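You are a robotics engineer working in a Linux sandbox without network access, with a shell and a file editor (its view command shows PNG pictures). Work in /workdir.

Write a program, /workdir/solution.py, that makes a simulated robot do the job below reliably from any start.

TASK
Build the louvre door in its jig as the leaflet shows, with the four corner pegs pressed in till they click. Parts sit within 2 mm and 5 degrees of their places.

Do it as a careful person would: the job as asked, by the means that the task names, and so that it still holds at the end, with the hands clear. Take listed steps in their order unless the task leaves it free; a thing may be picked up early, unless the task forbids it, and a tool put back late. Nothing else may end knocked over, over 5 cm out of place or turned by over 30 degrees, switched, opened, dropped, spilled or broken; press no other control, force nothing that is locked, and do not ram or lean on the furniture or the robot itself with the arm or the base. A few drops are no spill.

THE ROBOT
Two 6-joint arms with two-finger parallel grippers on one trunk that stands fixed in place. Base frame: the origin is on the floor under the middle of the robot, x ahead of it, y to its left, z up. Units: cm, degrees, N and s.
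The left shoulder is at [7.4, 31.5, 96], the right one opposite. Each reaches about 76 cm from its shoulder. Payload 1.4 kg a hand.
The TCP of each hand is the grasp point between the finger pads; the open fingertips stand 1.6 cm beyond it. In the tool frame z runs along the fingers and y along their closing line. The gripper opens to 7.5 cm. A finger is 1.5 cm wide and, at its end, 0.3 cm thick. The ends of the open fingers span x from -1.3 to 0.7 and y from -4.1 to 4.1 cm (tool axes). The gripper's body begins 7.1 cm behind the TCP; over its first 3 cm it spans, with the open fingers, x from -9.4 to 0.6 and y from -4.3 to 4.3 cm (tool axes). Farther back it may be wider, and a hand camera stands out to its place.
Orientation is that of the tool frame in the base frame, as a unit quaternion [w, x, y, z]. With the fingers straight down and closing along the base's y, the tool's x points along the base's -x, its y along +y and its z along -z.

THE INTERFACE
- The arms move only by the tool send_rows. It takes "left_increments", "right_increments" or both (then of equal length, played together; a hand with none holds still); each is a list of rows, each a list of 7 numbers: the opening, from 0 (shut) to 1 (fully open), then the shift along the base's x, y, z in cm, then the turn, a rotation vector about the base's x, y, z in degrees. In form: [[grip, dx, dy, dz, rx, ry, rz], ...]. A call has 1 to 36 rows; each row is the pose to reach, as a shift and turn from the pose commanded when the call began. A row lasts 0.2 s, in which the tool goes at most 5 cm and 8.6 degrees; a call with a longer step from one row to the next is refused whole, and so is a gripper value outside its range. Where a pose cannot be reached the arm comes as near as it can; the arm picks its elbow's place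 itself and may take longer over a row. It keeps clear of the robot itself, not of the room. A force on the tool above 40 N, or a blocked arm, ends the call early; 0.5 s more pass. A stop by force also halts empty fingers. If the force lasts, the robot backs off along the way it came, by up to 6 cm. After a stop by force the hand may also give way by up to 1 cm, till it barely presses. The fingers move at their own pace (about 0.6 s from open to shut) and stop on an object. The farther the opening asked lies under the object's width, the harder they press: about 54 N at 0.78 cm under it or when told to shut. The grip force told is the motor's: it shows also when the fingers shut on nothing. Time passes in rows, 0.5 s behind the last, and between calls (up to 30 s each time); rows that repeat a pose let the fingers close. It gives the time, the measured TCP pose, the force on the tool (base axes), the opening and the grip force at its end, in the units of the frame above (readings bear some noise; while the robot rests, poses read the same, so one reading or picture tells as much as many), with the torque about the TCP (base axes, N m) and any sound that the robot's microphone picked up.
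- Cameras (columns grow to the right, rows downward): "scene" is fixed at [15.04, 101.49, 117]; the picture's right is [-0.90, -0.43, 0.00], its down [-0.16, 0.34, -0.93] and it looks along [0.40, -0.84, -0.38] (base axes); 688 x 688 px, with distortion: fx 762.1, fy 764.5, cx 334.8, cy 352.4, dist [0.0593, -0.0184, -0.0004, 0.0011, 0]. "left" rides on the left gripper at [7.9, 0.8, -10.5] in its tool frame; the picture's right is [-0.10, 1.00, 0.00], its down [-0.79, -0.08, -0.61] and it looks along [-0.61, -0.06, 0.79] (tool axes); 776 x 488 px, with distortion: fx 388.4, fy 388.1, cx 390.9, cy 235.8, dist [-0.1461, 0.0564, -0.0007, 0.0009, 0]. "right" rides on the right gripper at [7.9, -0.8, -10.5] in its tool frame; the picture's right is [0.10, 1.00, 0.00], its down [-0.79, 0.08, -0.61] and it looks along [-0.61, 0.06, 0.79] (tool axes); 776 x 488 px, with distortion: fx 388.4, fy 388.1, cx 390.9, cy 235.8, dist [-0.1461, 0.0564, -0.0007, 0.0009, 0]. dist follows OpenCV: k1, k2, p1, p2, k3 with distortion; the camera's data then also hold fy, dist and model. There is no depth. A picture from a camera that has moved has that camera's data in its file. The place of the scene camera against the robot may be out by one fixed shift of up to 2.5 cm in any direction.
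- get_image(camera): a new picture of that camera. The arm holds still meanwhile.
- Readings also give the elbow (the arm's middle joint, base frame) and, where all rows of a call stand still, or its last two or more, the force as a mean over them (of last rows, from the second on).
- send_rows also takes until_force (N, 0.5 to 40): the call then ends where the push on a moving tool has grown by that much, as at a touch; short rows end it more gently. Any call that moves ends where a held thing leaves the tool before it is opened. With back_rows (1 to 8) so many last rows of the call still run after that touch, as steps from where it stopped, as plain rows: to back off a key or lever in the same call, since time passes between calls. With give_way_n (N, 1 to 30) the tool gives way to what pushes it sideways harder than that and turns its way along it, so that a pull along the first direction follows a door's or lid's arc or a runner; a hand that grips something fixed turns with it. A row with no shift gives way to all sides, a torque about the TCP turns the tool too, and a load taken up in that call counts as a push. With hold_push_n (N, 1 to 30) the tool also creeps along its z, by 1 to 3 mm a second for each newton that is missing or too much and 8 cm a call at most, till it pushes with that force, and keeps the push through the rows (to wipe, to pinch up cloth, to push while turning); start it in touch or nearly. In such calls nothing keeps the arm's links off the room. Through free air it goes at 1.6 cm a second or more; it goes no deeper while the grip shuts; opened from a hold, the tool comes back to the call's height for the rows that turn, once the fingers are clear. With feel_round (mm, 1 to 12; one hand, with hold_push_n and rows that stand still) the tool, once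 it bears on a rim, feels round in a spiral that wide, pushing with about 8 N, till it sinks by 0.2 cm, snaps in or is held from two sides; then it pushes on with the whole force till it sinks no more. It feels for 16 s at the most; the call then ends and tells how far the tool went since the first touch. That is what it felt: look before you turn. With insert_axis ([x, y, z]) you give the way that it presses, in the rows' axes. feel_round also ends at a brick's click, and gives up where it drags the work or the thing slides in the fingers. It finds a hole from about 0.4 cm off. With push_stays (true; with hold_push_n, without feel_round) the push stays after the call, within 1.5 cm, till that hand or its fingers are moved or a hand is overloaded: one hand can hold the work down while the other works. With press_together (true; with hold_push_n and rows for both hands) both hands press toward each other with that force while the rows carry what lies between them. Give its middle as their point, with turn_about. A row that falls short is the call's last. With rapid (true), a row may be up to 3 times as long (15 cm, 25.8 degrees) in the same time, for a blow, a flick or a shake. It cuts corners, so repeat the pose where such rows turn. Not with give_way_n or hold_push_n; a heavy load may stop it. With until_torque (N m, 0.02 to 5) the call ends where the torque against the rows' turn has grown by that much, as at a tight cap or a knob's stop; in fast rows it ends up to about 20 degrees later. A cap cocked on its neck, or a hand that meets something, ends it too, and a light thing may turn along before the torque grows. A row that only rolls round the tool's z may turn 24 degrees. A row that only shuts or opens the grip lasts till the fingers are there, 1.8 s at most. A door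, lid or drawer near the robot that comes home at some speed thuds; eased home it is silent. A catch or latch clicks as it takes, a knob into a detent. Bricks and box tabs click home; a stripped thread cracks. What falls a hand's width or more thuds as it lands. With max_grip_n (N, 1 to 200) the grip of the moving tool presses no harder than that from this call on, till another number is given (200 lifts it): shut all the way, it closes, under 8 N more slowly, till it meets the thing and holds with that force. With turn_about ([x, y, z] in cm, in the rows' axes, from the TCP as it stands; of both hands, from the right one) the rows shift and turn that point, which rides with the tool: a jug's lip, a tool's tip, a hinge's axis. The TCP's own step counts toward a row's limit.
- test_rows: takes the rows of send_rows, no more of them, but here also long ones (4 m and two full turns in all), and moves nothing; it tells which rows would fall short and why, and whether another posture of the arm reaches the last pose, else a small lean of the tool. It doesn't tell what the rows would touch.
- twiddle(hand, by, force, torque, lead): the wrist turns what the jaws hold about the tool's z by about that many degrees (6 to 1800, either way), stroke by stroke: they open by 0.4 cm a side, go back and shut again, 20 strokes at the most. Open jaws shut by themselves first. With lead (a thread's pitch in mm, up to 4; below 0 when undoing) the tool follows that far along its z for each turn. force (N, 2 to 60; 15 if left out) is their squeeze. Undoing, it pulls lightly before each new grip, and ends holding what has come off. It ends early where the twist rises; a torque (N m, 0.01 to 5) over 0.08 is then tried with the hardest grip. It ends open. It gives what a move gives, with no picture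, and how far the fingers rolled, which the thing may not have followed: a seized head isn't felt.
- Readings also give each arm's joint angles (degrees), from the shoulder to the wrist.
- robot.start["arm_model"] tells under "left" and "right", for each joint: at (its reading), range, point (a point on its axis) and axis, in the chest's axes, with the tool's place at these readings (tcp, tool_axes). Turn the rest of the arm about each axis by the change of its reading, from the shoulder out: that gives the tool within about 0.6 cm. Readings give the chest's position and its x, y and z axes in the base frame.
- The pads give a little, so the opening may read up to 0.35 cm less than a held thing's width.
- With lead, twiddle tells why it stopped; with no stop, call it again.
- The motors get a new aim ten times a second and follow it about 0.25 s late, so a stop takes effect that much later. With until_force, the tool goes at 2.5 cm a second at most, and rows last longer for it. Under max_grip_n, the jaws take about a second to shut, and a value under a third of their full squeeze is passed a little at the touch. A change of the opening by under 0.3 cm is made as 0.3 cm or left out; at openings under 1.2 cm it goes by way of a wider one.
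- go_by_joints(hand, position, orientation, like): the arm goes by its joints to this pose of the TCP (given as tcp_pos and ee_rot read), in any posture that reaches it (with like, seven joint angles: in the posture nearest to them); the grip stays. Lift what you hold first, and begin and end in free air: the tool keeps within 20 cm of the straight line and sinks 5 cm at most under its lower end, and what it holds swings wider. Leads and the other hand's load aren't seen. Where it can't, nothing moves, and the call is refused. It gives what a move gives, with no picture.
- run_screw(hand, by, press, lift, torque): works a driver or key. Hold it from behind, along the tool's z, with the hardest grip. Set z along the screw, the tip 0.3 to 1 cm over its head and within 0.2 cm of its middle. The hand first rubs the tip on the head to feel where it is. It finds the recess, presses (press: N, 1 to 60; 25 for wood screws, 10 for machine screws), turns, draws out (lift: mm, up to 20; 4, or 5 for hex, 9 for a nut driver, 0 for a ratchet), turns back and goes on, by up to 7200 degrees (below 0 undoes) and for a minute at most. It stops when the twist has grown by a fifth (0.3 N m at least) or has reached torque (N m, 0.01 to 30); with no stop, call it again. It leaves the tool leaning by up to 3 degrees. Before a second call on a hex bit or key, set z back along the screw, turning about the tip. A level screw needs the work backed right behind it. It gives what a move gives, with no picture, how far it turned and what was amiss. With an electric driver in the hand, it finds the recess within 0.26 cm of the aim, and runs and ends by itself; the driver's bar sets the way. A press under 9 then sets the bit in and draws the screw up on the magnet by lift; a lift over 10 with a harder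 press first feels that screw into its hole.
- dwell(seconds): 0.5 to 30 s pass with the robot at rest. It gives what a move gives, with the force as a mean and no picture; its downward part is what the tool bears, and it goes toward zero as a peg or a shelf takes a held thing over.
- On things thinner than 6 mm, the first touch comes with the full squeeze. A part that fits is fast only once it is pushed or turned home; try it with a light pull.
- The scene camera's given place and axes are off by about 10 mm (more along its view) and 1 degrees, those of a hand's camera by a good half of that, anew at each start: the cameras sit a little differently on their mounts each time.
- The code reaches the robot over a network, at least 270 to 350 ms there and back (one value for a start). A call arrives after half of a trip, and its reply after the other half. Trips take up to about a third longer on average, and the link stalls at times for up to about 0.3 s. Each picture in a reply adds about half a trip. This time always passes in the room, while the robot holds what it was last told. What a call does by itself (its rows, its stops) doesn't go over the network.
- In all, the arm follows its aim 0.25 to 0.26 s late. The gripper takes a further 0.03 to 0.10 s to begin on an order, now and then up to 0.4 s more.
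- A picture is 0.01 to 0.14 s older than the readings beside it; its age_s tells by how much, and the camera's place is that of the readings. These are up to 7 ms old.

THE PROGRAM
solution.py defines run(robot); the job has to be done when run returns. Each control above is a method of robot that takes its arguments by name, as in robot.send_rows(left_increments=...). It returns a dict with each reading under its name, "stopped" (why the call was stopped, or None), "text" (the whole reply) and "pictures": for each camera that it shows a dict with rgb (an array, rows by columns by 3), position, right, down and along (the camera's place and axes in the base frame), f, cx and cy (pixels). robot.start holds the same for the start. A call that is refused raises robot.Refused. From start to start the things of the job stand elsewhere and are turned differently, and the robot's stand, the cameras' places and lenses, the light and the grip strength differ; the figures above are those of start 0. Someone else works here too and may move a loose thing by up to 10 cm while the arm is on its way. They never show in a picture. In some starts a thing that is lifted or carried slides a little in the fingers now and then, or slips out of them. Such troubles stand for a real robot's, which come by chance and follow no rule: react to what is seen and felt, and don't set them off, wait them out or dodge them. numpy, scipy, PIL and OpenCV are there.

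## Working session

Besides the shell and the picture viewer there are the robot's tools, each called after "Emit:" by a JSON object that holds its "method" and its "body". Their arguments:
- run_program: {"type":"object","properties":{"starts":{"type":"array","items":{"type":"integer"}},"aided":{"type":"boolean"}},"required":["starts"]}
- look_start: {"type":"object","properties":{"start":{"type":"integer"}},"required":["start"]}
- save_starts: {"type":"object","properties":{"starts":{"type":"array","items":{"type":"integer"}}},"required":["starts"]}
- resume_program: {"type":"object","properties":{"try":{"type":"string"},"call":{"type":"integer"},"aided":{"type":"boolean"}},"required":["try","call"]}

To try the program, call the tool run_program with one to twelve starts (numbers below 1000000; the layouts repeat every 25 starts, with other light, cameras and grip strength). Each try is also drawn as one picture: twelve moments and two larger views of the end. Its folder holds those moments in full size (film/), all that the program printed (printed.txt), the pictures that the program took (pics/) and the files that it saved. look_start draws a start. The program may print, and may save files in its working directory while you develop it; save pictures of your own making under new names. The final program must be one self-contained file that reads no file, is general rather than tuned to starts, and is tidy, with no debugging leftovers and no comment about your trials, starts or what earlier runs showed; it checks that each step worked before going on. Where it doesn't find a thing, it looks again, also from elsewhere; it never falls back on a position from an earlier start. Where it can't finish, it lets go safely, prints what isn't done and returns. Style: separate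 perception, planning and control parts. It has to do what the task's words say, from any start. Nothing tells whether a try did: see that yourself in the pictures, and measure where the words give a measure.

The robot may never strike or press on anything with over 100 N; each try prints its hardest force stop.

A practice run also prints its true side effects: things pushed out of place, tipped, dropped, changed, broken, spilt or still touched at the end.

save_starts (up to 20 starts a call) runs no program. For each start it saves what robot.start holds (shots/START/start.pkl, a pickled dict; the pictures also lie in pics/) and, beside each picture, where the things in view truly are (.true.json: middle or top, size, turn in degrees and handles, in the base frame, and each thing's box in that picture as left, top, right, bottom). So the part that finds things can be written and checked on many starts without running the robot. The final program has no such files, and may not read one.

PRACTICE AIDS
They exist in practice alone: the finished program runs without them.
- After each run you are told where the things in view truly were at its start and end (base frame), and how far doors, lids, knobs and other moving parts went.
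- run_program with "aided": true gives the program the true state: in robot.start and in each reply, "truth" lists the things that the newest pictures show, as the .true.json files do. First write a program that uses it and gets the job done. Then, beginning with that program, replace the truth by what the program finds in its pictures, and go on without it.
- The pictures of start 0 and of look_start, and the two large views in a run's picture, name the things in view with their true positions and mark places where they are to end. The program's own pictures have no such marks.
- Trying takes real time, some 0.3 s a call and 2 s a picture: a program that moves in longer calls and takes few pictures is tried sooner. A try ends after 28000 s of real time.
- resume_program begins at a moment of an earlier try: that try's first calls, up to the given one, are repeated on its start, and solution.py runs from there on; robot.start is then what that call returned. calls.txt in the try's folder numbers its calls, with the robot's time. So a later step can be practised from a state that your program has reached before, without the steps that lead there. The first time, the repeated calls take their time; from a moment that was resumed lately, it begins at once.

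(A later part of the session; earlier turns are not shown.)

```bash
cd /workdir && ls && ls src dev runs | head -100 && wc -l src/*.py && cat src/a_geometry.py src/b_shapes.py
```

```text
dev
pics
runs
shots
solution.py
src
start0
summ.py
dev:
a1.py
base0.py
build.sh
eng0.py
err.pkl
hooks.py
j.pkl
kin0.py
lib.py
mont.py
s.pkl
shp.py
t1.py
t10.py
t11.py
t12.py
t13.py
t14.py
t15.py
t16.py
t17.py
t18.py
t19.py
t2.py
t20.py
t21.py
t22.py
t23.py
t24.py
t3.py
t4.py
t5.py
t6.py
t7.py
t8.py
t9.py
tools.py
v4.pkl
x1.py
x2.py
x3.py
x4.py

runs:
002_start1
004_start20
005_start20
006_start9
007_start13
008_start2
009_start0
009_start1
009_start10
009_start13
009_start18
009_start19
009_start23
009_start24
009_start3
009_start5
009_start8
009_start9
010_start20
011_start20
011_start6

src:
a_geometry.py
b_shapes.py
c_arm.py
d_perception.py
e_parts.py
e_scene.py
f_planning.py
h_control.py
k_job.py
  141 src/a_geometry.py
  208 src/b_shapes.py
  135 src/c_arm.py
  254 src/d_perception.py
  132 src/e_parts.py
  170 src/e_scene.py
  157 src/f_planning.py
  116 src/h_control.py
  164 src/k_job.py
 1477 total
"""Build the louvre door in its jig: stiles, rails, pegs, slats, cover strips.

Parts of this file: geometry, shapes, arm model, perception, planning, control, the job.
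Lengths are in cm, angles in degrees.  A pose is a 4 x 4 matrix; a twist is a shift and a rotation vector.
"""
import contextlib
import dataclasses
import functools
import itertools

import cv2
import numpy as np
from scipy.spatial.transform import Rotation

HANDS = ("left", "right")
RANDOM = np.random.default_rng(0)


class Trouble(Exception):
    """A step did not work out."""


# ======================================================================================
# Geometry
# ======================================================================================

def rot(x=0.0, y=0.0, z=0.0):
    """Rotation matrix of a rotation vector."""
    return cv2.Rodrigues(np.radians([x, y, z]))[0]


def rotvec(matrix):
    return np.degrees(Rotation.from_matrix(matrix).as_rotvec())


def pose(position=(0, 0, 0), matrix=None):
    out = np.eye(4)
    out[:3, 3] = position
    if matrix is not None:
        out[:3, :3] = matrix
    return out


def shift(x=0.0, y=0.0, z=0.0):
    return pose((x, y, z))


def turn(x=0.0, y=0.0, z=0.0):
    return pose(matrix=rot(x, y, z))


def inverse(a):
    return np.linalg.inv(a)


def apply(a, points):
    return np.asarray(points, float) @ a[:3, :3].T + a[:3, 3]


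def from_twist(twist):
    return pose(twist[:3], rot(*twist[3:]))


def to_twist(a):
    return np.r_[a[:3, 3], rotvec(a[:3, :3])]


def between(a, b, share):
    """The pose that lies this share of the way from a to b."""
    return a @ from_twist(to_twist(inverse(a) @ b) * share)


def heading(a):
    return np.degrees(np.arctan2(a[1, 0], a[0, 0]))


def tilt(a):
    return np.degrees(np.arccos(np.clip(a[2, 2], -1, 1)))


def level(a, z=None):
    """The same place and heading, lying flat."""
    return pose((a[0, 3], a[1, 3], a[2, 3] if z is None else z), rot(z=heading(a)))


def spread(*sigmas):
    """Covariance of a twist with these six standard deviations."""
    return np.diag(np.square(np.array(sigmas, float)))


def carry_spread(cov, frame):
    """Covariance of a twist about `frame`, as seen in the frame that `frame` is given in."""
    adjoint = np.zeros((6, 6))
    adjoint[:3, :3] = adjoint[3:, 3:] = frame[:3, :3]
    adjoint[:3, 3:] = np.radians(np.cross(frame[:3, 3], frame[:3, :3].T).T)
    return adjoint @ cov @ adjoint.T


class Blocks:
    """A set of boxes, each with a pose of its middle and its half sizes."""

    def __init__(self, poses=(), halves=()):
        self.poses = np.array(poses, float).reshape(-1, 4, 4)
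        self.halves = np.array(halves, float).reshape(-1, 3)

    @staticmethod
    def box(corner, opposite, frame=None):
        corner, opposite = np.array(corner, float), np.array(opposite, float)
        middle = pose((corner + opposite) / 2)
        return Blocks([middle if frame is None else frame @ middle], [np.abs(opposite - corner) / 2])

    def __add__(self, other):
        return Blocks(np.concatenate([self.poses, other.poses]), np.concatenate([self.halves, other.halves]))

    def moved(self, a):
        return Blocks(a @ self.poses, self.halves)

    def local(self, points):
        return (points[None] - self.poses[:, None, :3, 3]) @ self.poses[:, :3, :3]

    def near(self, point, radius):
        keep = self.distances(np.array([point]))[:, 0] < radius
        return Blocks(self.poses[keep], self.halves[keep])

    def distances(self, points):
        """Signed distance of each point from each box."""
        over = np.abs(self.local(points)) - self.halves[:, None]
        return np.linalg.norm(np.maximum(over, 0), axis=2) + np.minimum(over.max(2), 0)

    def distance(self, points):
        return self.distances(points).min(0, initial=99.0)

    def hide(self, points, eye, slack=0.03):
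        """Which points cannot be seen from the eye."""
        start = self.local(points)
        way = self.local(np.array([eye])) - start
        way[np.abs(way) < 1e-9] = 1e-9
        half = self.halves[:, None] - slack
        one, two = (-half - start) / way, (half - start) / way
        enter, leave = np.minimum(one, two).max(2), np.maximum(one, two).min(2)
        return ((enter < leave) & (leave > 0) & (enter < 1)).any(0)


# ======================================================================================
# Shapes: a part has its origin in its middle and its length along x
# ======================================================================================

BENCH, TRAY_TOP, JIG_FLOOR = 74.0, 74.9, 76.6
PANEL, DOOR_TOP, SLANT = 0.25, 2.8, 35.0
BOTH = (1, -1)


class Shape:
    """Edge samples and solid blocks of a rigid thing."""

    def __init__(self):
        self.points, self.tangents, self.blocks = np.zeros((0, 3)), np.zeros((0, 3)), Blocks()

    def add_edges(self, points, tangents):
        self.points = np.vstack([self.points, points])
        self.tangents = np.vstack([self.tangents, np.broadcast_to(tangents, np.shape(points))])

    def line(self, start, end, count):
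        start, way = np.array(start, float), np.subtract(end, start)
        self.add_edges(start + np.outer(np.arange(1, count + 1) / (count + 1), way), way / np.linalg.norm(way))

    def circle(self, middle, radius, count=12):
        angles = np.arange(count) * 2 * np.pi / count
        self.add_edges(middle + radius * np.c_[np.cos(angles), np.sin(angles), 0 * angles],
                       np.c_[-np.sin(angles), np.cos(angles), 0 * angles])

    def box(self, corner, opposite):
        self.blocks += Blocks.box(corner, opposite)

    def include(self, other, place):
        self.add_edges(apply(place, other.points), other.tangents @ place[:3, :3].T)
        self.blocks += other.blocks.moved(place)

    def edges(self, eye):
        return self.points, self.tangents


class PegShape(Shape):
    """A chamfered cylinder, whose outline depends on where it is seen from."""

    RADIUS, HALF, CHAMFER = 0.49, 1.5, 0.11

    def __init__(self):
        super().__init__()
        self.box((-self.HALF, -0.33, -0.33), (self.HALF, 0.33, 0.33))

    def edges(self, eye):
        outline, shoulder = Shape(), self.HALF - self.CHAMFER
        facing, graze = np.arctan2(eye[2], eye[1]), np.arccos(min(self.RADIUS / np.hypot(eye[1], eye[2]), 1))
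        angles = facing + np.arange(16) * np.pi / 8
        radial = np.c_[0 * angles, np.cos(angles), np.sin(angles)]
        for end in BOTH:
            flank = self.RADIUS * np.array([0, np.cos(facing + end * graze), np.sin(facing + end * graze)])
            outline.line(flank - (shoulder, 0, 0), flank + (shoulder, 0, 0), 10)
            axial = np.array([end, 0, 0])
            for reach, radius, face in ((shoulder, self.RADIUS, radial), (self.HALF, self.RADIUS - self.CHAMFER, axial)):
                ring = reach * axial + radius * radial
                seen = (((eye - ring) * face).sum(1) > 0) | (((eye - ring) * (radial + axial)).sum(1) > 0)
                outline.add_edges(ring[seen], np.cross([1, 0, 0], radial[seen]))
        return outline.points, outline.tangents


def jig_shape():
    """The origin is the middle of the jig's floor; x points away from the red corners."""
    shape, length, width, depth = Shape(), 16.1, 13.3, JIG_FLOOR - BENCH
    shape.box((-length, -width, -depth), (length, width, 0))
    shape.box((-10.75, -7.75, 0), (10.75, 7.75, PANEL))
    for e in BOTH:
        for x, y, z, count in ((length, width, 0, 24), (length, width, -depth, 20), (10.75, 7.75, PANEL, 12)):
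            shape.line((-x, e * y, z), (x, e * y, z), count)
            shape.line((e * x, -y, z), (e * x, y, z), count - 4)
        for t in BOTH:
            shape.line((e * length, t * width, 0), (e * length, t * width, -depth), 3)
            for z, bevel, sides in ((0, 0, 6), (0.79, 0, 2), (0.98, 0.21, 6)):
                x, y = 14.59 + bevel, 11.59 + bevel
                ring = [(10.37, y), (x, y), (x, 7.37), (15.78, 7.37), (15.78, 12.78), (10.37, 12.78), (10.37, y)]
                for a, b, count in zip(ring, ring[1:], (6, 6, 2, 8, 8, 2)[:sides]):
                    shape.line((e * a[0], t * a[1], z), (e * b[0], t * b[1], z), count)
                for corner in ((10.37, y), (x, 7.37)) if z else ():
                    shape.box((e * corner[0], t * corner[1], 0), (e * 15.78, t * 12.78, z))
    return shape


def stile_shape(side):
    """The slots open toward -y on the left stile (side 1), toward +y on the right one, and sink toward +x."""
    shape, slope = Shape(), np.tan(np.radians(SLANT))
    outer, inner, back = 1.8 * side, -1.8 * side, -1.0 * side
    shape.box((-14.5, -1.8, -1.4), (14.5, 1.8, -0.08))
    shape.box((-10.88, -1.8, -0.08), (10.88, 1.8, 1.32))
    shape.line((-10.88, outer, 1.38), (10.88, outer, 1.38), 24)
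    for e in BOTH:
        shape.line((-14.5, e * 1.8, -1.4), (14.5, e * 1.8, -1.4), 16)
        for y in (outer, inner):
            shape.line((e * 10.88, y, 0), (e * 14.5, y, 0), 5)
            shape.line((e * 10.88, y, 0), (e * 10.88, y, 1.4), 2)
            shape.line((e * 14.5, y, 0), (e * 14.5, y, -1.4), 2)
        for x, z in ((14.5, -1.4), (14.5, 0), (10.88, 0), (10.88, 1.4)):
            shape.line((e * x, -1.8, z), (e * x, 1.8, z), 6)
        shape.circle((e * 12.7, 0, -0.08), 0.5, 10)
        shape.circle((e * 8.0, 0, 1.32), 0.41, 8)
    for x in np.arange(-9, 10, 2.0):
        shape.line((x - 0.39, inner, 1.37), (x - 0.39, back, 1.37), 2)
        shape.line((x - 1.2, back, 1.38), (x - 0.39, back, 1.38), 1)
        shape.line((x - 0.39, inner, 1.4), (x + 0.5, inner, 1.4), 1)
        for wall in (x - 0.22, x + 0.57):
            shape.line((wall - 1.2 * slope, inner, 1.2), (wall + 0.8 * slope, inner, -0.8), 3)
    return shape


def rail_shape():
    shape = Shape()
    shape.box((-11.5, -1.8, 0), (11.5, 1.8, 1.4))
    shape.box((-7.88, -1.78, -1.4), (7.88, 1.78, 0))
    for e in BOTH:
        shape.line((-11.5, e * 1.8, 1.4), (11.5, e * 1.8, 1.4), 26)
        shape.line((-7.88, e * 1.78, -1.4), (7.88, e * 1.78, -1.4), 12)
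        for x, z in ((11.5, 1.4), (11.5, 0), (7.88, -1.4)):
            shape.line((e * x, -1.8, z), (e * x, 1.8, z), 6)
        for y in (1.79, -1.79):
            shape.line((e * 7.88, y, 0), (e * 11.5, y, 0), 4)
            shape.line((e * 7.88, y, 0), (e * 7.88, y, -1.4), 2)
            shape.line((e * 11.5, y, 0), (e * 11.5, y, 1.4), 2)
        shape.circle((e * 9.7, 0, 1.4), 0.5, 12)
    return shape


def slat_shape():
    shape = Shape()
    for y, z in ((0.31, 1.11), (0.15, 1.3)):
        shape.box((-8.55, -y, -z), (8.55, y, z))
    for a, b in itertools.product(BOTH, BOTH):
        shape.line((-8.65, a * 0.31, b * 1.11), (8.65, a * 0.31, b * 1.11), 20)
        shape.line((-8.65, a * 0.15, b * 1.3), (8.65, a * 0.15, b * 1.3), 12)
        shape.line((a * 8.54, b * 0.31, -1.3), (a * 8.54, b * 0.31, 1.3), 5)
        shape.line((a * 8.64, -0.31, b * 1.17), (a * 8.64, 0.31, b * 1.17), 4)
    return shape


def strip_shape():
    """The origin is the middle of the board; the dowels point down."""
    shape = Shape()
    shape.box((-10.8, -1.66, -0.42), (10.8, 1.66, 0.36))
    for e in BOTH:
        for z in (-0.42, 0.36):
            shape.line((-10.8, e * 1.68, z), (10.8, e * 1.68, z), 14)
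        for z in (-0.42, 0.42):
            shape.line((e * 10.8, -1.7, z), (e * 10.8, 1.7, z), 10)
        for y in (1.69, -1.69):
            shape.line((e * 10.8, y, -0.5), (e * 10.8, y, 0.42), 3)
        shape.circle((e * 8.0, 0, -1.44), 0.36, 8)
        shape.box((e * 8.0 - 0.25, -0.25, -1.44), (e * 8.0 + 0.25, 0.25, -0.42))
    return shape


def tray_shape():
    """The tray of the frame's parts; the origin is the middle of its peg holder."""
    shape = Shape()
    shape.box((-9.5, -1.18, -0.5), (9.5, 1.18, 0.5))
    shape.box((-16.5, -1.88, -1.4), (16.5, 27.16, -0.5))
    for e in BOTH:
        shape.line((-16.5, 12.64 + e * 14.52, -0.5), (16.5, 12.64 + e * 14.52, -0.5), 16)
        shape.line((e * 16.5, -1.88, -0.5), (e * 16.5, 27.16, -0.5), 16)
        shape.line((-9.5, e * 1.18, 0.5), (9.5, e * 1.18, 0.5), 14)
        shape.line((e * 9.5, -1.18, 0.5), (e * 9.5, 1.18, 0.5), 4)
        for x in (2.5, 7.5):
            shape.circle((e * x, 0, 0.5), 0.51, 10)
    return shape


FINGER_TIP, FINGER_FRONT = 1.6, 0.6
# Sections of a finger: place along the tool's z, rear edge along x, thickness.
FINGER_SECTIONS = [(1.6, -0.72, 0.28), (-1.1, -3.0, 0.75), (-5.0, -6.4, 2.4), (-6.1, -9.4, 2.4)]


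def gripper_pieces(opening):
    """Points whose convex hulls cover the fingers and the gripper's body, in the tool frame."""
    pieces = []
    for side in BOTH:
        rings = [np.array([(x, side * (opening / 2 + y), z) for x in (FINGER_FRONT, rear) for y in (0, thick)])
                 for z, rear, thick in FINGER_SECTIONS]
        pieces += [np.vstack([a, (a + b) / 2, b]) for a, b in zip(rings, rings[1:])]
    pieces.append(np.array(list(itertools.product((0.7, -9.4), np.linspace(-3.7, 3.7, 5), (-6.1, -7.1)))))
    pieces.append(np.array(list(itertools.product((0.3, -9.4), np.linspace(-4.5, 4.5, 5), (-7.1, -10.1)))))
    return pieces


def finger_shape(hand, opening):
    """The outlines of the fingers as the hand's camera sees them."""
    shape = Shape()
    for side in BOTH:
        def at(x, y, z):
            return x, side * SIDE[hand] * (opening / 2 + y), z

        front, tip = at(FINGER_FRONT, 0, FINGER_TIP), at(FINGER_FRONT, 0.278, FINGER_TIP)
        knee, rear = at(FINGER_FRONT, 0.753, -1.1), at(-0.726, 0, FINGER_TIP)
        shape.line(front, tip, 3)
        shape.line(tip, knee, 12)
        shape.line(knee, at(FINGER_FRONT, 1.96, -4.0), 14)
        if opening > 2:
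            shape.line(front, rear, 5)
            shape.line(rear, at(-4.17, 0.146, -2.5), 16)
        if side < 0 and opening > 4:
            shape.line(at(FINGER_FRONT, 0.5, -6.094), at(FINGER_FRONT, 2.2, -6.094), 8)
    return shape
```

```bash
cd /workdir && cat src/c_arm.py src/h_control.py
```

```text
# ======================================================================================
# Arm model
# ======================================================================================

SIDE = {"left": 1, "right": -1}
JOINT_LOW = np.array([-148.0, -88, 2, -88, 2, -118])
JOINT_HIGH = np.array([173.0, 118, 175, 88, 178, 118])
SHOULDER_OFFSET, UPPER_ARM, FOREARM, ELBOW_BEND, WRIST_LINK = 2.0, 26.4, 25.225, 13.76, 7.4
WRIST_TO_TCP = np.array([4.4, 0, 16.6])


def arm_base(hand):
    return np.array([6.0, 30.0 * SIDE[hand], 96.0])


def arm_points(hand, joints):
    """Shoulder, elbow, wrist pitch joint and wrist middle, and the tool's axes."""
    side = SIDE[hand]
    swing = rot(z=-side * joints[0])
    pitches = np.radians([joints[1], joints[1] + joints[2] - ELBOW_BEND, joints[1] + joints[2] + joints[3]])
    links = np.array([UPPER_ARM, FOREARM, WRIST_LINK])[:, None] * np.c_[np.sin(pitches), np.zeros(3), np.cos(pitches)]
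    points = np.cumsum(np.vstack([[SHOULDER_OFFSET, 0, 0], links]), 0) @ swing.T + arm_base(hand)
    axes = swing @ rot(y=np.degrees(pitches[2])) @ rot(x=-side * (joints[4] - 90)) @ rot(z=-side * joints[5])
    return points, axes


def forward(hand, joints):
    points, axes = arm_points(hand, joints)
    return pose(points[3] + axes @ WRIST_TO_TCP, axes)


def backward(hand, tools):
    """Joint angles for one tool pose or an array of them; the elbow is straight where it is out of reach."""
    side, axes = SIDE[hand], tools[..., :3, :3]
    wrist = tools[..., :3, 3] - axes @ WRIST_TO_TCP - arm_base(hand)
    swing = np.arctan2(wrist[..., 1], wrist[..., 0])
    cos, sin = np.cos(swing)[..., None], np.sin(swing)[..., None]
    outward, across = cos * axes[..., 0, :] + sin * axes[..., 1, :], cos * axes[..., 1, :] - sin * axes[..., 0, :]
    pitch = np.arctan2(outward[..., 2], axes[..., 2, 2]) % (2 * np.pi)
    out = np.hypot(wrist[..., 0], wrist[..., 1]) - SHOULDER_OFFSET - WRIST_LINK * np.sin(pitch)
    up = wrist[..., 2] - WRIST_LINK * np.cos(pitch)
    bend = np.clip((out ** 2 + up ** 2 - UPPER_ARM ** 2 - FOREARM ** 2) / (2 * UPPER_ARM * FOREARM), -1, 1)
    elbow = np.arccos(bend)
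    lift = np.arctan2(out, up) - np.arctan2(FOREARM * np.sin(elbow), UPPER_ARM + FOREARM * bend)
    elbow = elbow + np.radians(ELBOW_BEND)
    return np.degrees(np.stack([-side * swing, lift, elbow, pitch - lift - elbow,
                                np.pi / 2 + side * np.arcsin(np.clip(across[..., 2], -1, 1)),
                                -side * np.arctan2(across[..., 0], across[..., 1])], -1))


def joint_room(joints):
    """Degrees left to the nearest joint limit or to a straight elbow; negative if there is none."""
    room = np.minimum(joints - JOINT_LOW, JOINT_HIGH - joints).min(-1)
    return np.minimum(room, (joints[..., 2] - ELBOW_BEND - 10) / 2)


class Calibration:
    """Maps joint readings to true tool poses: joint offsets, sag and the arm's foot, learnt from sightings of the jig."""

    ARM_SIGMAS = [1.5, 1.5, 1.5, 2.5, 2.5, 3.5] + [0.7, 0.7, 1.5, 1.0] + [0.5, 0.4, 0.3, 0.6, 0.6, 0.3]
    SIZE = len(ARM_SIGMAS)

    def __init__(self):
        self.state = np.zeros(2 * self.SIZE + 3)
        self.cov = np.diag(np.square(self.ARM_SIGMAS * 2 + [1.0] * 3))
        self.forget_jig(np.eye(4))

    def forget_jig(self, guess):
        self.state[-3:] = guess[0, 3], guess[1, 3], heading(guess)
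        self.hold_jig()
        self.loosen_jig(5, 10)

    def hold_jig(self):
        self.cov[-3:], self.cov[:, -3:] = 0, 0

    def loosen_jig(self, distance, angle):
        self.cov[-3:, -3:] += np.diag(np.square([distance, distance, angle]))

    def jig(self, state=None):
        x, y, yaw = (self.state if state is None else state)[-3:]
        return pose((x, y, JIG_FLOOR), rot(z=yaw))

    def tool(self, hand, joints, state=None):
        own = (self.state if state is None else state)[self.SIZE * HANDS.index(hand):][:self.SIZE]
        points, axes = arm_points(hand, joints)
        weight = points[3] + 5 * axes[:, 2]
        hinge = np.cross([0, 0, 1], points[0] - arm_base(hand)) / SHOULDER_OFFSET
        hinges = np.array([hinge, hinge, hinge, -SIDE[hand] * np.cross(hinge, points[3] - points[2]) / WRIST_LINK])
        levers = np.einsum("ij,ij->i", np.cross(weight - points, [0, 0, -1]), hinges)
        sag = np.r_[0, own[6:10] * (levers - [35, 25, 0, 0]) / [20, 20, 12, 12], 0]
        foot = pose(arm_base(hand))
        return foot @ from_twist(own[10:]) @ inverse(foot) @ forward(hand, joints + own[:6] + sag)

    def truly(self, hand, reading):
        """The true pose of the tool for a pose that is read."""
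        joints = backward(hand, reading)
        return self.tool(hand, joints) @ inverse(forward(hand, joints)) @ reading

    def as_read(self, hand, tool):
        """The pose that is read when the tool truly has this one."""
        reading = tool
        for _ in range(4):
            reading = tool @ inverse(self.truly(hand, reading)) @ reading
        return reading

    def room(self, hand, tools):
        """About how far the joints stay from their limits at these true poses."""
        joints = backward(hand, tools)
        return np.minimum(joint_room(joints), joint_room(joints - self.state[self.SIZE * HANDS.index(hand):][:6]))

    def slopes(self, function):
        here = inverse(function(self.state))
        return np.stack([to_twist(here @ function(self.state + step)) / 0.01
                         for step in np.eye(len(self.state)) * 0.01], 1)

    def tool_spread(self, hand, joints):
        """How far the tool may be from where it is thought to be, relative to the jig."""
        slopes = self.slopes(lambda state: inverse(self.jig(state)) @ self.tool(hand, joints, state))
        return slopes @ self.cov @ slopes.T

    def learn(self, hand, joints, tool_in_jig, cov):
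        """Take in one measured pose of the tool relative to the jig."""
        def predicted(state):
            return inverse(self.jig(state)) @ self.tool(hand, joints, state)

        before = self.state.copy()
        for _ in range(2):
            slopes = self.slopes(predicted)
            miss = to_twist(inverse(predicted(self.state)) @ tool_in_jig) + slopes @ (self.state - before)
            gain = self.cov @ slopes.T @ np.linalg.inv(slopes @ self.cov @ slopes.T + cov)
            self.state = before + gain @ miss
        self.cov = self.cov - gain @ slopes @ self.cov
        self.cov = (self.cov + self.cov.T) / 2


# ======================================================================================
# Control: one arm with its gripper and camera
# ======================================================================================

FULL_OPENING, NARROW = 7.5, 1.3


class Arm:
    """Moves are given as true poses of the tool; the calibration turns them into what the motors read."""

    def __init__(self, robot, hand, calibration):
        self.robot, self.hand, self.calibration = robot, hand, calibration
        self.note(robot.start)
        self.aim, self.opening = self.reading, self.width
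        self.given_mount = inverse(self.reading) @ picture_pose(robot.start["pictures"][hand])
        self.mount = self.given_mount

    def note(self, reply):
        w, x, y, z = reply[f"{self.hand}_ee_rot"]
        self.reading = pose(reply[f"{self.hand}_tcp_pos"], Rotation.from_quat([x, y, z, w]).as_matrix())
        self.width, self.reply = reply[f"{self.hand}_gripper_width"], reply

    @property
    def tool(self):
        return self.calibration.truly(self.hand, self.reading)

    def as_read(self, tool):
        return self.calibration.as_read(self.hand, tool)

    def reaches(self, tool, room=2.0):
        return joint_room(backward(self.hand, self.as_read(tool))) > room

    def play(self, readings, **options):
        """Send these poses as rows; tells whether they all ran."""
        while readings:
            rows = [np.r_[self.opening / FULL_OPENING, at[:3, 3] - self.aim[:3, 3], rotvec(at[:3, :3] @ self.aim[:3, :3].T)]
                    for at in readings[:36]]
            rows = list(itertools.takewhile(lambda row: np.linalg.norm(row[4:]) < 125, rows))
            reply = self.robot.send_rows(**{f"{self.hand}_increments": np.round(rows, 4).tolist()}, **options)
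            self.note(reply)
            if reply["stopped"] or any("out of reach" in key for key in reply):
                self.aim = self.reading
                return False
            self.aim, readings = readings[len(rows) - 1], readings[len(rows):]
        return True

    def line(self, reading, step, **options):
        move = to_twist(inverse(self.aim) @ reading)
        rows = int(max(np.linalg.norm(move[:3]) / step, np.linalg.norm(move[3:]) / min(6, 3 * step))) + 1
        return self.play([between(self.aim, reading, row / rows) for row in range(1, rows + 1)], **options)

    def move(self, tool, step=2.0, **options):
        """Go in a straight line."""
        return self.line(self.as_read(tool), step, **options)

    def miss(self, tool, points):
        return np.linalg.norm(apply(self.tool, points) - apply(tool, points), axis=1).max()

    def settle(self, tool, points=((0, 0, FINGER_TIP),), tolerance=0.12, tries=4):
        """In free air: correct the aim until these points of the tool are where they should be."""
        for _ in range(tries):
            if self.miss(tool, points) < tolerance:
                break
            self.aim = between(self.aim, self.reading, 0.65)
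            self.move(tool)

    def grip(self, opening, **options):
        self.opening = opening
        self.play([self.aim], **options)

    def travel(self, tool, obstacles, load=None, opening=None):
        """Go to a pose by the shortest way that is free."""
        widest = max(self.width, opening or 0)

        def gap(reading):
            return clearance(self.calibration.truly(self.hand, reading), widest, obstacles, load)

        end = self.as_read(tool)
        needed, tried = min(1.2, gap(self.aim) - 0.1, gap(end) - 0.1), []
        for path in routes(self.hand, self.aim, end):
            tried.append((min(map(gap, path)), path))
            if tried[-1][0] > needed:
                break
        least, path = max(tried, key=lambda entry: entry[0])
        if least < min(needed, 0):
            raise Trouble("no free way for the arm")
        self.opening = self.opening if opening is None else opening
        if not self.play(self.bridge(path + [end])):
            raise Trouble("the arm was stopped on its way")

    def bridge(self, path):
        """The same path with rows put in where a step is too long."""
        rows = [self.aim]
        for reading in path:
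            move = to_twist(inverse(rows[-1]) @ reading)
            count = int(max(np.linalg.norm(move[:3]) / 4.5, np.linalg.norm(move[3:]) / 6.8)) + 1
            rows += [between(rows[-1], reading, row / count) for row in range(1, count + 1)]
        return rows[1:]

    def look(self):
        picture = self.robot.get_image(camera=self.hand)["pictures"][self.hand]
        self.reading = picture_pose(picture) @ inverse(self.given_mount)
        return View(picture, self.tool, self.mount, self.width, self.hand, self.reading)

    def find_camera(self, pictures):
        """Find where the camera truly sits from the fingers in these pictures, each given with its opening."""
        prior = carry_spread(spread(0.3, 0.3, 0.8, 0.35, 0.35, 0.35), self.given_mount)
        place, cov = np.eye(4), prior
        for picture, opening in pictures:
            fit = locate(View(picture, np.eye(4), self.given_mount), finger_shape(self.hand, opening), place, cov, searches=4)
            if fit.share > 0.6:
                place, cov = fit.pose, fit.cov
        self.mount = inverse(place) @ self.given_mount
        return cov is not prior
```

```bash
cd /workdir && cat src/d_perception.py src/e_parts.py
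```

```text
# ======================================================================================
# Perception: pictures and the fitting of shapes to their edges
# ======================================================================================

ANGLE_BINS = 12
BENCH_AREA = (6, -78), (82, 82)


def picture_pose(picture):
    left, _, right = np.linalg.svd(np.array([picture["right"], picture["down"], picture["along"]]).T)
    return pose(picture["position"], left @ right)


def sample(image, pixels):
    """Bilinear values of an image at pixels given as rows x columns x 2."""
    pixels = pixels.astype(np.float32)
    return cv2.remap(image, pixels[..., 0], pixels[..., 1], cv2.INTER_LINEAR, borderMode=cv2.BORDER_REPLICATE)


def edge_distances(slope_x, slope_y, strength):
    """For each edge direction, every pixel's distance from the nearest such edge."""
    channel = (slope_x ** 2 + slope_y ** 2).argmax(2)[..., None]
    dx, dy = (np.take_along_axis(slope, channel, 2)[..., 0] for slope in (slope_x, slope_y))
    edges = cv2.Canny((dx * 16).astype(np.int16), (dy * 16).astype(np.int16), 8 * strength, 16 * strength,
                      L2gradient=True) > 0
    angle = np.arctan2(dy, dx) % np.pi * (ANGLE_BINS / np.pi)
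    half = ANGLE_BINS / 2
    return np.stack([cv2.distanceTransform((~edges | (np.abs((angle - k + half) % ANGLE_BINS - half) > 1))
                                           .astype(np.uint8), cv2.DIST_L2, 3) for k in range(ANGLE_BINS)])


def angle_bin(along):
    return np.round(np.arctan2(along[..., 0], -along[..., 1]) % np.pi * (ANGLE_BINS / np.pi)).astype(int) % ANGLE_BINS


class View:
    """One picture of a hand camera, with the camera's pose and the part that the gripper leaves free."""

    def __init__(self, picture, tool, mount, opening=None, hand=None, reading=None):
        self.picture, self.rgb = picture, picture["rgb"]
        self.height, self.width = self.rgb.shape[:2]
        self.focal = np.array([picture["f"], picture["fy"]])
        self.centre = np.array([picture["cx"], picture["cy"]])
        self.dist = np.array(picture["dist"], float)
        self.tool, self.mount, self.hand, self.reading = tool, mount, hand, reading
        self.smooth = cv2.GaussianBlur(self.rgb.astype(np.float32), (0, 0), 0.7)
        self.slope_x = cv2.Sobel(self.smooth, -1, 1, 0, ksize=3) / 8
        self.slope_y = cv2.Sobel(self.smooth, -1, 0, 1, ksize=3) / 8
        self.free = self.clear_of_gripper(opening)
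        self.doubt = self._distances = None

    @property
    def camera(self):
        return self.tool @ self.mount

    @property
    def distances(self):
        if self._distances is None:
            grain = np.median(np.abs(self.slope_x).max(2))
            self._distances = edge_distances(self.slope_x, self.slope_y, np.clip(4.5 * grain, 3.0, 6.0))
        return self._distances

    def clear_of_gripper(self, opening):
        covered = np.zeros((self.height, self.width), np.uint8)
        for piece in gripper_pieces(opening) if opening is not None else ():
            pixels = self.project(apply(inverse(self.mount), piece))
            cv2.fillConvexPoly(covered, cv2.convexHull(pixels.round().astype(np.int32)), 1)
        covered[[0, -1]] = covered[:, [0, -1]] = 1
        return cv2.dilate(covered, np.ones((7, 7))) == 0

    def project(self, points):
        """Pixels of points given in the camera's frame."""
        depth = np.maximum(points[..., 2], 0.5)
        x, y = points[..., 0] / depth, points[..., 1] / depth
        k1, k2, p1, p2, k3 = self.dist
        r = np.minimum(x * x + y * y, 2.5)
        gain = 1 + r * (k1 + r * (k2 + r * k3))
        return np.stack([x * gain + 2 * p1 * x * y + p2 * (r + 2 * x * x),
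                         y * gain + p1 * (r + 2 * y * y) + 2 * p2 * x * y], -1) * self.focal + self.centre

    def pixels(self, points):
        """Pixels of points given in the base frame."""
        return self.project(apply(inverse(self.camera), points))

    def indices(self, pixels):
        return (pixels[..., 1].round().clip(0, self.height - 1).astype(int),
                pixels[..., 0].round().clip(0, self.width - 1).astype(int))

    def shows(self, points):
        return self.free[self.indices(self.pixels(points))] & (apply(inverse(self.camera), points)[..., 2] > 3)

    def colours(self, points):
        return self.smooth[self.indices(self.pixels(points))]


class Sighting:
    """A shape's pose as fitted in one picture."""

    def __init__(self, place, information, cov, seen, hits):
        self.pose, self.information, self.cov = place, information, cov
        self.seen, self.hits = seen, hits
        self.count = int(hits.sum())
        self.share = self.count / max(len(seen), 1)

    @property
    def merit(self):
        return self.count - 0.6 * (len(self.seen) - self.count)


def visible_edges(view, shape, place, others):
    """The shape's edge samples that nothing hides, with their pixels and their directions in the picture."""
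    to_camera = inverse(view.camera) @ place
    eye = inverse(to_camera)[:3, 3]
    points, tangents = shape.edges(eye)
    inside = apply(to_camera, points)
    pixels = view.project(inside)
    along = view.project(apply(to_camera, points + 0.02 * tangents)) - pixels
    length = np.linalg.norm(along, axis=1)
    seen = np.flatnonzero((inside[:, 2] > 3) & (length * inside[:, 2] > 0.005 * view.focal[0]))
    blocks = shape.blocks if others is None else shape.blocks + others.moved(inverse(place))
    seen = seen[~blocks.hide(points[seen], eye)]
    return seen, points[seen], pixels[seen], along[seen] / length[seen, None]


def search_pose(view, shape, place, cov, others=None, rounds=10, tries=300):
    """Annealed random search for the pose at which the shape's edges lie on edges of the picture."""
    _, points, pixels, along = visible_edges(view, shape, place, others)
    keep = np.flatnonzero((np.abs(pixels - view.centre) < view.centre + 40).all(1))
    keep = RANDOM.permutation(keep)[:220]
    if len(keep) < 8:
        return place
    points, bins = points[keep], angle_bin(along[keep])
    to_camera, stiffness = inverse(view.camera) @ place, np.linalg.inv(cov)
    mean, scatter, blur = np.zeros(6), cov, None
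    for step in range(rounds):
        twists = RANDOM.multivariate_normal(mean, scatter, tries * (4 if step == 0 else 1))
        twists[0] = mean
        turns = Rotation.from_rotvec(np.radians(twists[:, 3:])).as_matrix()
        pixels = view.project(apply(to_camera, points @ turns.transpose(0, 2, 1) + twists[:, None, :3]))
        blur = np.clip(np.median(pixels.std(0)) / 3, 1.5, 8) if blur is None else max(1.2, 0.8 * blur)
        rows, columns = view.indices(pixels)
        match = 1 / (1 + (view.distances[bins, rows, columns] / blur) ** 2) - 0.45
        score = (match * view.free[rows, columns]).sum(1) - 0.5 * ((twists @ stiffness) * twists).sum(1)
        best = twists[np.argsort(-score)[:tries // 10]]
        mean, scatter = best[:8].mean(0), 1.1 * np.cov(best.T) + 1e-4 * cov
    return place @ from_twist(best[0])


def edge_peaks(view, pixels, along, reach):
    """Offsets and strengths of the picture's edges across each sample."""
    normals = np.c_[-along[:, 1], along[:, 0]]
    steps = np.arange(-reach - 1, reach + 2.0)
    lines = pixels[:, None] + steps[None, :, None] * normals[:, None]
    dx, dy = (sum(sample(slope, lines + aside * along[:, None]) for aside in (-1.5, 0, 1.5)) / 3
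              for slope in (view.slope_x, view.slope_y))
    across = np.linalg.norm(dx * normals[:, :1, None] + dy * normals[:, 1:, None], axis=2)
    askew = np.linalg.norm(dx * along[:, :1, None] + dy * along[:, 1:, None], axis=2)[:, 1:-1]
    before, here, after = across[:, :-2], across[:, 1:-1], across[:, 2:]
    peak = (here > before) & (here >= after) & (here > 3) & (askew < 0.45 * here)
    offsets = steps[1:-1] + np.where(peak, 0.5 * (before - after) / np.minimum(before - 2 * here + after, -1e-6), 0)
    return normals, offsets, np.where(peak, here, 0)


def refine_pose(view, shape, place, guess, cov, others=None, reaches=(4, 3)):
    """Robust least squares on the edges near the shape's outline, held to the guess by its covariance."""
    stiffness, to_view = np.linalg.inv(cov), inverse(view.camera)
    nudges = [from_twist(step) for step in np.eye(6) * 0.01]
    for reach in reaches:
        seen, points, pixels, along = visible_edges(view, shape, place, others)
        free = view.free[view.indices(pixels)]
        seen, points, pixels, along = seen[free], points[free], pixels[free], along[free]
        if len(seen) < 6:
            return Sighting(place, np.zeros((6, 6)), cov, seen, np.zeros(len(seen), bool))
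        normals, offsets, strengths = edge_peaks(view, pixels, along, reach)
        rows = np.arange(len(seen))

        def across(at):
            return ((view.project(apply(to_view @ at, points)) - pixels) * normals).sum(1)

        slopes = np.stack([across(place @ nudge) for nudge in nudges], 1) / 0.01
        for width in np.maximum(reach * np.array([0.6, 0.45, 0.35, 0.28, 0.25]), 0.7):
            now = across(place)
            appeal = np.sqrt(strengths) * np.exp(-0.5 * ((offsets - now[:, None]) / (1.5 * width)) ** 2)
            chosen = appeal.argmax(1)
            found, miss = appeal[rows, chosen] > 1e-3, offsets[rows, chosen] - now
            weights = found / (1 + (miss / width) ** 2) ** 2
            information = slopes.T @ (slopes * weights[:, None])
            pull = slopes.T @ (weights * miss) - stiffness @ to_twist(inverse(guess) @ place)
            place = place @ from_twist(np.linalg.solve(information + stiffness, pull))
    return Sighting(place, information, np.linalg.inv(information + stiffness), seen, found & (np.abs(miss) < 1.3))


def locate(view, shape, guess, cov, others=None, searches=2):
    """The best fit of a shape near a guess; cov is the guess's covariance in the shape's own frame."""
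    starts = [guess] + [search_pose(view, shape, guess, cov, others) for _ in range(searches)]
    fits = [refine_pose(view, shape, start, guess, cov, others) for start in starts]

    def worth(fit):
        away = to_twist(inverse(guess) @ fit.pose)
        return fit.merit - 0.5 * away @ np.linalg.solve(cov, away)

    return max(fits, key=worth)


def propose(views, half_sizes, has_colour, height, count):
    """Flat poses at which a rectangle at this height matches the pictures' edges and has the right colour within."""
    length, width = half_sizes
    cell = 0.5 if width > 5 else 0.25 if length > 5 else 0.15
    middles = np.array([view.camera[:2, 3] + 22 * view.camera[:2, 2] for view in views])
    low, high = np.maximum(middles.min(0) - 36, BENCH_AREA[0]), np.minimum(middles.max(0) + 36, BENCH_AREA[1])
    ground = np.stack([*np.meshgrid(*map(np.arange, low, high, (cell, cell)), [height], indexing="ij")], -1)[:, :, 0]
    layers, weights = np.zeros((ANGLE_BINS + 1, *ground.shape[:2]), np.float32), 0.0
    for view in views:
        pixels, away = view.pixels(ground), np.linalg.norm(ground - view.camera[:3, 3], axis=2)
        weight = view.shows(ground) * ((view.camera[2, 3] - height) / away) ** 2
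        rows, columns = view.indices(pixels)
        per_x, per_y = np.gradient(pixels, axis=(0, 1))
        for k, angle in enumerate(np.arange(ANGLE_BINS) * np.pi / ANGLE_BINS):
            gap = view.distances[angle_bin(per_x * np.cos(angle) + per_y * np.sin(angle)), rows, columns]
            layers[k] += weight * (1 / (1 + (gap * away / view.focal[0] / (1.4 * cell)) ** 2) - 0.4)
        layers[-1] += weight * np.where(has_colour(view.smooth[rows, columns]), 0.2, -1.0)
        weights = weights + weight
    margin = int(np.hypot(length, width) / cell) + 2
    layers = np.pad((layers / np.maximum(weights, 0.3)).astype(np.float32), ((0, 0), (margin,) * 2, (margin,) * 2))
    outline, inside = rectangle(length, width, 3 * cell)
    best, best_yaw = np.zeros(ground.shape[:2], np.float32), np.zeros(ground.shape[:2])
    for yaw in np.arange(0, 180, 100 * cell / length):
        along = outline.tangents @ rot(z=yaw).T
        bins = np.round(np.arctan2(along[:, 1], along[:, 0]) * ANGLE_BINS / np.pi).astype(int) % ANGLE_BINS
        places = np.round(np.vstack([outline.points, inside]) @ rot(z=yaw).T / cell).astype(int) + margin
        score = np.zeros_like(best)
        for k, (x, y, _) in zip(np.r_[bins, [-1] * len(inside)], places):
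            score += layers[k, x:x + len(best), y:y + best.shape[1]]
        best_yaw[score > best] = yaw
        np.maximum(best, score, out=best)
    best /= 0.6 * len(outline.points) + 0.2 * len(inside)
    found = []
    while len(found) < count and best.max() > 0.15:
        peak = np.unravel_index(best.argmax(), best.shape)
        found.append(pose(ground[peak], rot(z=best_yaw[peak])))
        best[(np.abs(apply(inverse(found[-1]), ground)[..., :2]) < (length, max(width, 0.8))).all(2)] = 0
    return found


def rectangle(length, width, spacing):
    """The outline of a rectangle with these half sizes, and some points within it."""
    outline = Shape()
    for e in BOTH:
        outline.line((-length, e * width, 0), (length, e * width, 0), max(7, int(1.3 * length / spacing)))
        outline.line((e * length, -width, 0), (e * length, width, 0), max(3, int(1.3 * width / spacing)))
    along = np.linspace(-0.85, 0.85, max(6, int(length / spacing)))
    return outline, np.c_[along * length, np.resize([0.45, -0.45], len(along)) * width, 0 * along]


# ======================================================================================
# The parts and their seats
# ======================================================================================

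def is_jig_green(rgb):
    return (rgb[..., 1] > rgb[..., 0] - 8) & (rgb[..., 1] > 60)


def is_pale_wood(rgb):
    return (rgb[..., 0] > 120) & (rgb[..., 1] > 0.78 * rgb[..., 0]) & (rgb[..., 2] < rgb[..., 0] + 3)


def is_brown_wood(rgb):
    return (rgb[..., 0] > 40) & (rgb[..., 1] < 0.86 * rgb[..., 0]) & (rgb[..., 2] > 0.25 * rgb[..., 0])


def is_any_wood(rgb):
    return is_pale_wood(rgb) | is_brown_wood(rgb)


def is_dark_wood(rgb):
    return (rgb[..., 0] < 210) & (rgb[..., 1] < 0.71 * rgb[..., 0]) & (rgb[..., 2] > 0.2 * rgb[..., 0])


@dataclasses.dataclass(eq=False)
class Kind:
    """A sort of part."""

    name: str
    count: int
    shape: Shape
    size: tuple             # half sizes
    has_colour: object
    symmetries: list        # the turns that leave it as it is
    askew: tuple            # how far it may be off a level rest: height, roll, pitch
    least_share: float      # of its edges that the pictures must show
    grip_depth: float = 0   # of the fingertips under its top
    grip_offset: float = 0  # from its middle toward the camera, so that an end is in view

    @property
    def corners(self):
        return np.array(list(itertools.product(BOTH, BOTH, BOTH))) * self.size

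    def coloured(self, view, place, others):
        """The share of the points on the part's top that have its colour."""
        length, width, _ = np.minimum(self.size, 9)
        along = np.linspace(-0.8, 0.8, 12) * length
        points = apply(place, np.c_[along, np.resize([0.3, -0.3], 12) * width, 0 * along])
        points[:, 2] += 0.85 / np.max(np.abs(place[2, :3]) / self.size) if self is not PEG else 0.15
        points = points[view.shows(points) & ~others.hide(points, view.camera[:3, 3])]
        return min(1.0, self.has_colour(view.colours(points)).mean() / 0.8) if len(points) else 1.0


AS_IT_IS, END_FOR_END = [np.eye(4)], [np.eye(4), turn(z=180)]
ANY_WAY = END_FOR_END + [turn(x=180), turn(y=180)]
ROUND = [end @ turn(x=angle) for end in END_FOR_END for angle in range(0, 360, 10)]

LEFT_STILE = Kind("left stile", 1, stile_shape(1), (14.5, 1.8, 1.4), is_pale_wood, AS_IT_IS, (0.25, 2, 2), 0.7, 1.7, 2.5)
RIGHT_STILE = Kind("right stile", 1, stile_shape(-1), (14.5, 1.8, 1.4), is_pale_wood, AS_IT_IS, (0.25, 2, 2), 0.7, 1.7, 2.5)
RAIL = Kind("rail", 2, rail_shape(), (11.5, 1.8, 1.4), is_pale_wood, END_FOR_END, (0.25, 2, 2), 0.7, 1.7, 4.5)
PEG = Kind("peg", 4, PegShape(), (1.5, 0.49, 0.49), is_dark_wood, ROUND, (0.35, 0.01, 7), 0.48, 0.88, 0.4)
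SLAT = Kind("slat", 10, slat_shape(), (8.65, 0.31, 1.3), is_pale_wood, ANY_WAY, (0.25, 3, 1), 0.55, 1.2, 3.0)
STRIP = Kind("cover strip", 2, strip_shape(), (10.8, 1.7, 0.42), is_brown_wood, END_FOR_END, (0.4, 8, 3), 0.6, 0.75, 4.5)
TRAY = Kind("tray", 1, tray_shape(), (9.5, 1.18, 0.5), is_any_wood, AS_IT_IS, (0.2, 0.5, 0.5), 0.55)


class Part:
    """A loose part: its pose in the base frame, how sure that is, and how well the pictures bore it out."""

    def __init__(self, kind, place, cov):
        self.kind, self.pose, self.cov = kind, place, cov
        self.hits = self.seen = self.looks = 0

    @property
    def blocks(self):
        return self.kind.shape.blocks.moved(self.pose)

    @property
    def spine(self):
        return apply(self.pose, np.outer(np.linspace(-0.9, 0.9, 9), (self.kind.size[0], 0, 0)))

    @property
    def share(self):
        return self.hits / max(self.seen, 1)

    @property
    def merit(self):
        return self.hits - 0.8 * (self.seen - self.hits)

    def overlaps(self, other):
        """Whether this is only another reading of the other part, at much the same place."""
        lifts = np.outer(np.arange(-2, 2.1, 0.5), (0, 0, 1))
        body = Blocks([other.pose], [other.kind.size])
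        return np.mean(np.min([body.distance(self.spine + lift) for lift in lifts], 0) < 0.3) > 0.3


class Seat:
    """A part's place in the jig's frame: it goes in along `way`, over the length `entry`, led by its guides."""

    def __init__(self, name, kind, nominal, entry, guides=(), way=(0, 0, -1)):
        self.name, self.kind, self.nominal, self.entry = name, kind, nominal, entry
        self.guides, self.way = guides, np.array(way, float)
        self.taken = None

    @property
    def pose(self):
        """Where the part belongs, given where its guides have come to lie."""
        moves = [to_twist(inverse(self.nominal) @ level(guide.taken @ inverse(guide.nominal), 0) @ self.nominal)
                 for guide in self.guides]
        return self.nominal @ from_twist(np.mean(moves, 0)) if moves else self.nominal

    def turned_like(self, seat_pose, place):
        """The one among the equal poses in this seat that is nearest to the given pose."""
        return max((seat_pose @ symmetry for symmetry in self.kind.symmetries),
                   key=lambda option: np.sum(option[:3, :3] * place[:3, :3]))


def leaflet_steps():
    """The seats, step by step."""
    sides, ends = {"left": 1, "right": -1}, {"far": 1, "near": -1}
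    stiles = [Seat(f"{side} stile", kind, shift(0, 9.7 * sides[side], 1.4), 1.0)
              for side, kind in zip(sides, (LEFT_STILE, RIGHT_STILE))]
    rails = [Seat(f"{end} rail", RAIL, shift(12.7 * ends[end], 0, 1.4) @ turn(z=90), 1.4, stiles) for end in ends]
    pegs = [Seat(f"{end} {side} peg", PEG, shift(12.7 * ends[end], 9.7 * sides[side], 1.5) @ turn(y=90), DOOR_TOP, [rail])
            for end, rail in zip(ends, rails) for side in sides]
    slats = [Seat(f"slat {k + 1}", SLAT, shift(9 - 2 * k, 0, 1.65) @ turn(y=-SLANT) @ turn(z=90), 2.9, stiles,
                  rot(y=-SLANT) @ (0, 0, -1)) for k in range(SLAT.count)]
    strips = [Seat(f"{side} cover strip", STRIP, shift(0, 9.7 * sides[side], DOOR_TOP + 0.42), 1.05, [stile])
              for side, stile in zip(sides, stiles)]
    return stiles, rails, pegs, slats, strips
```

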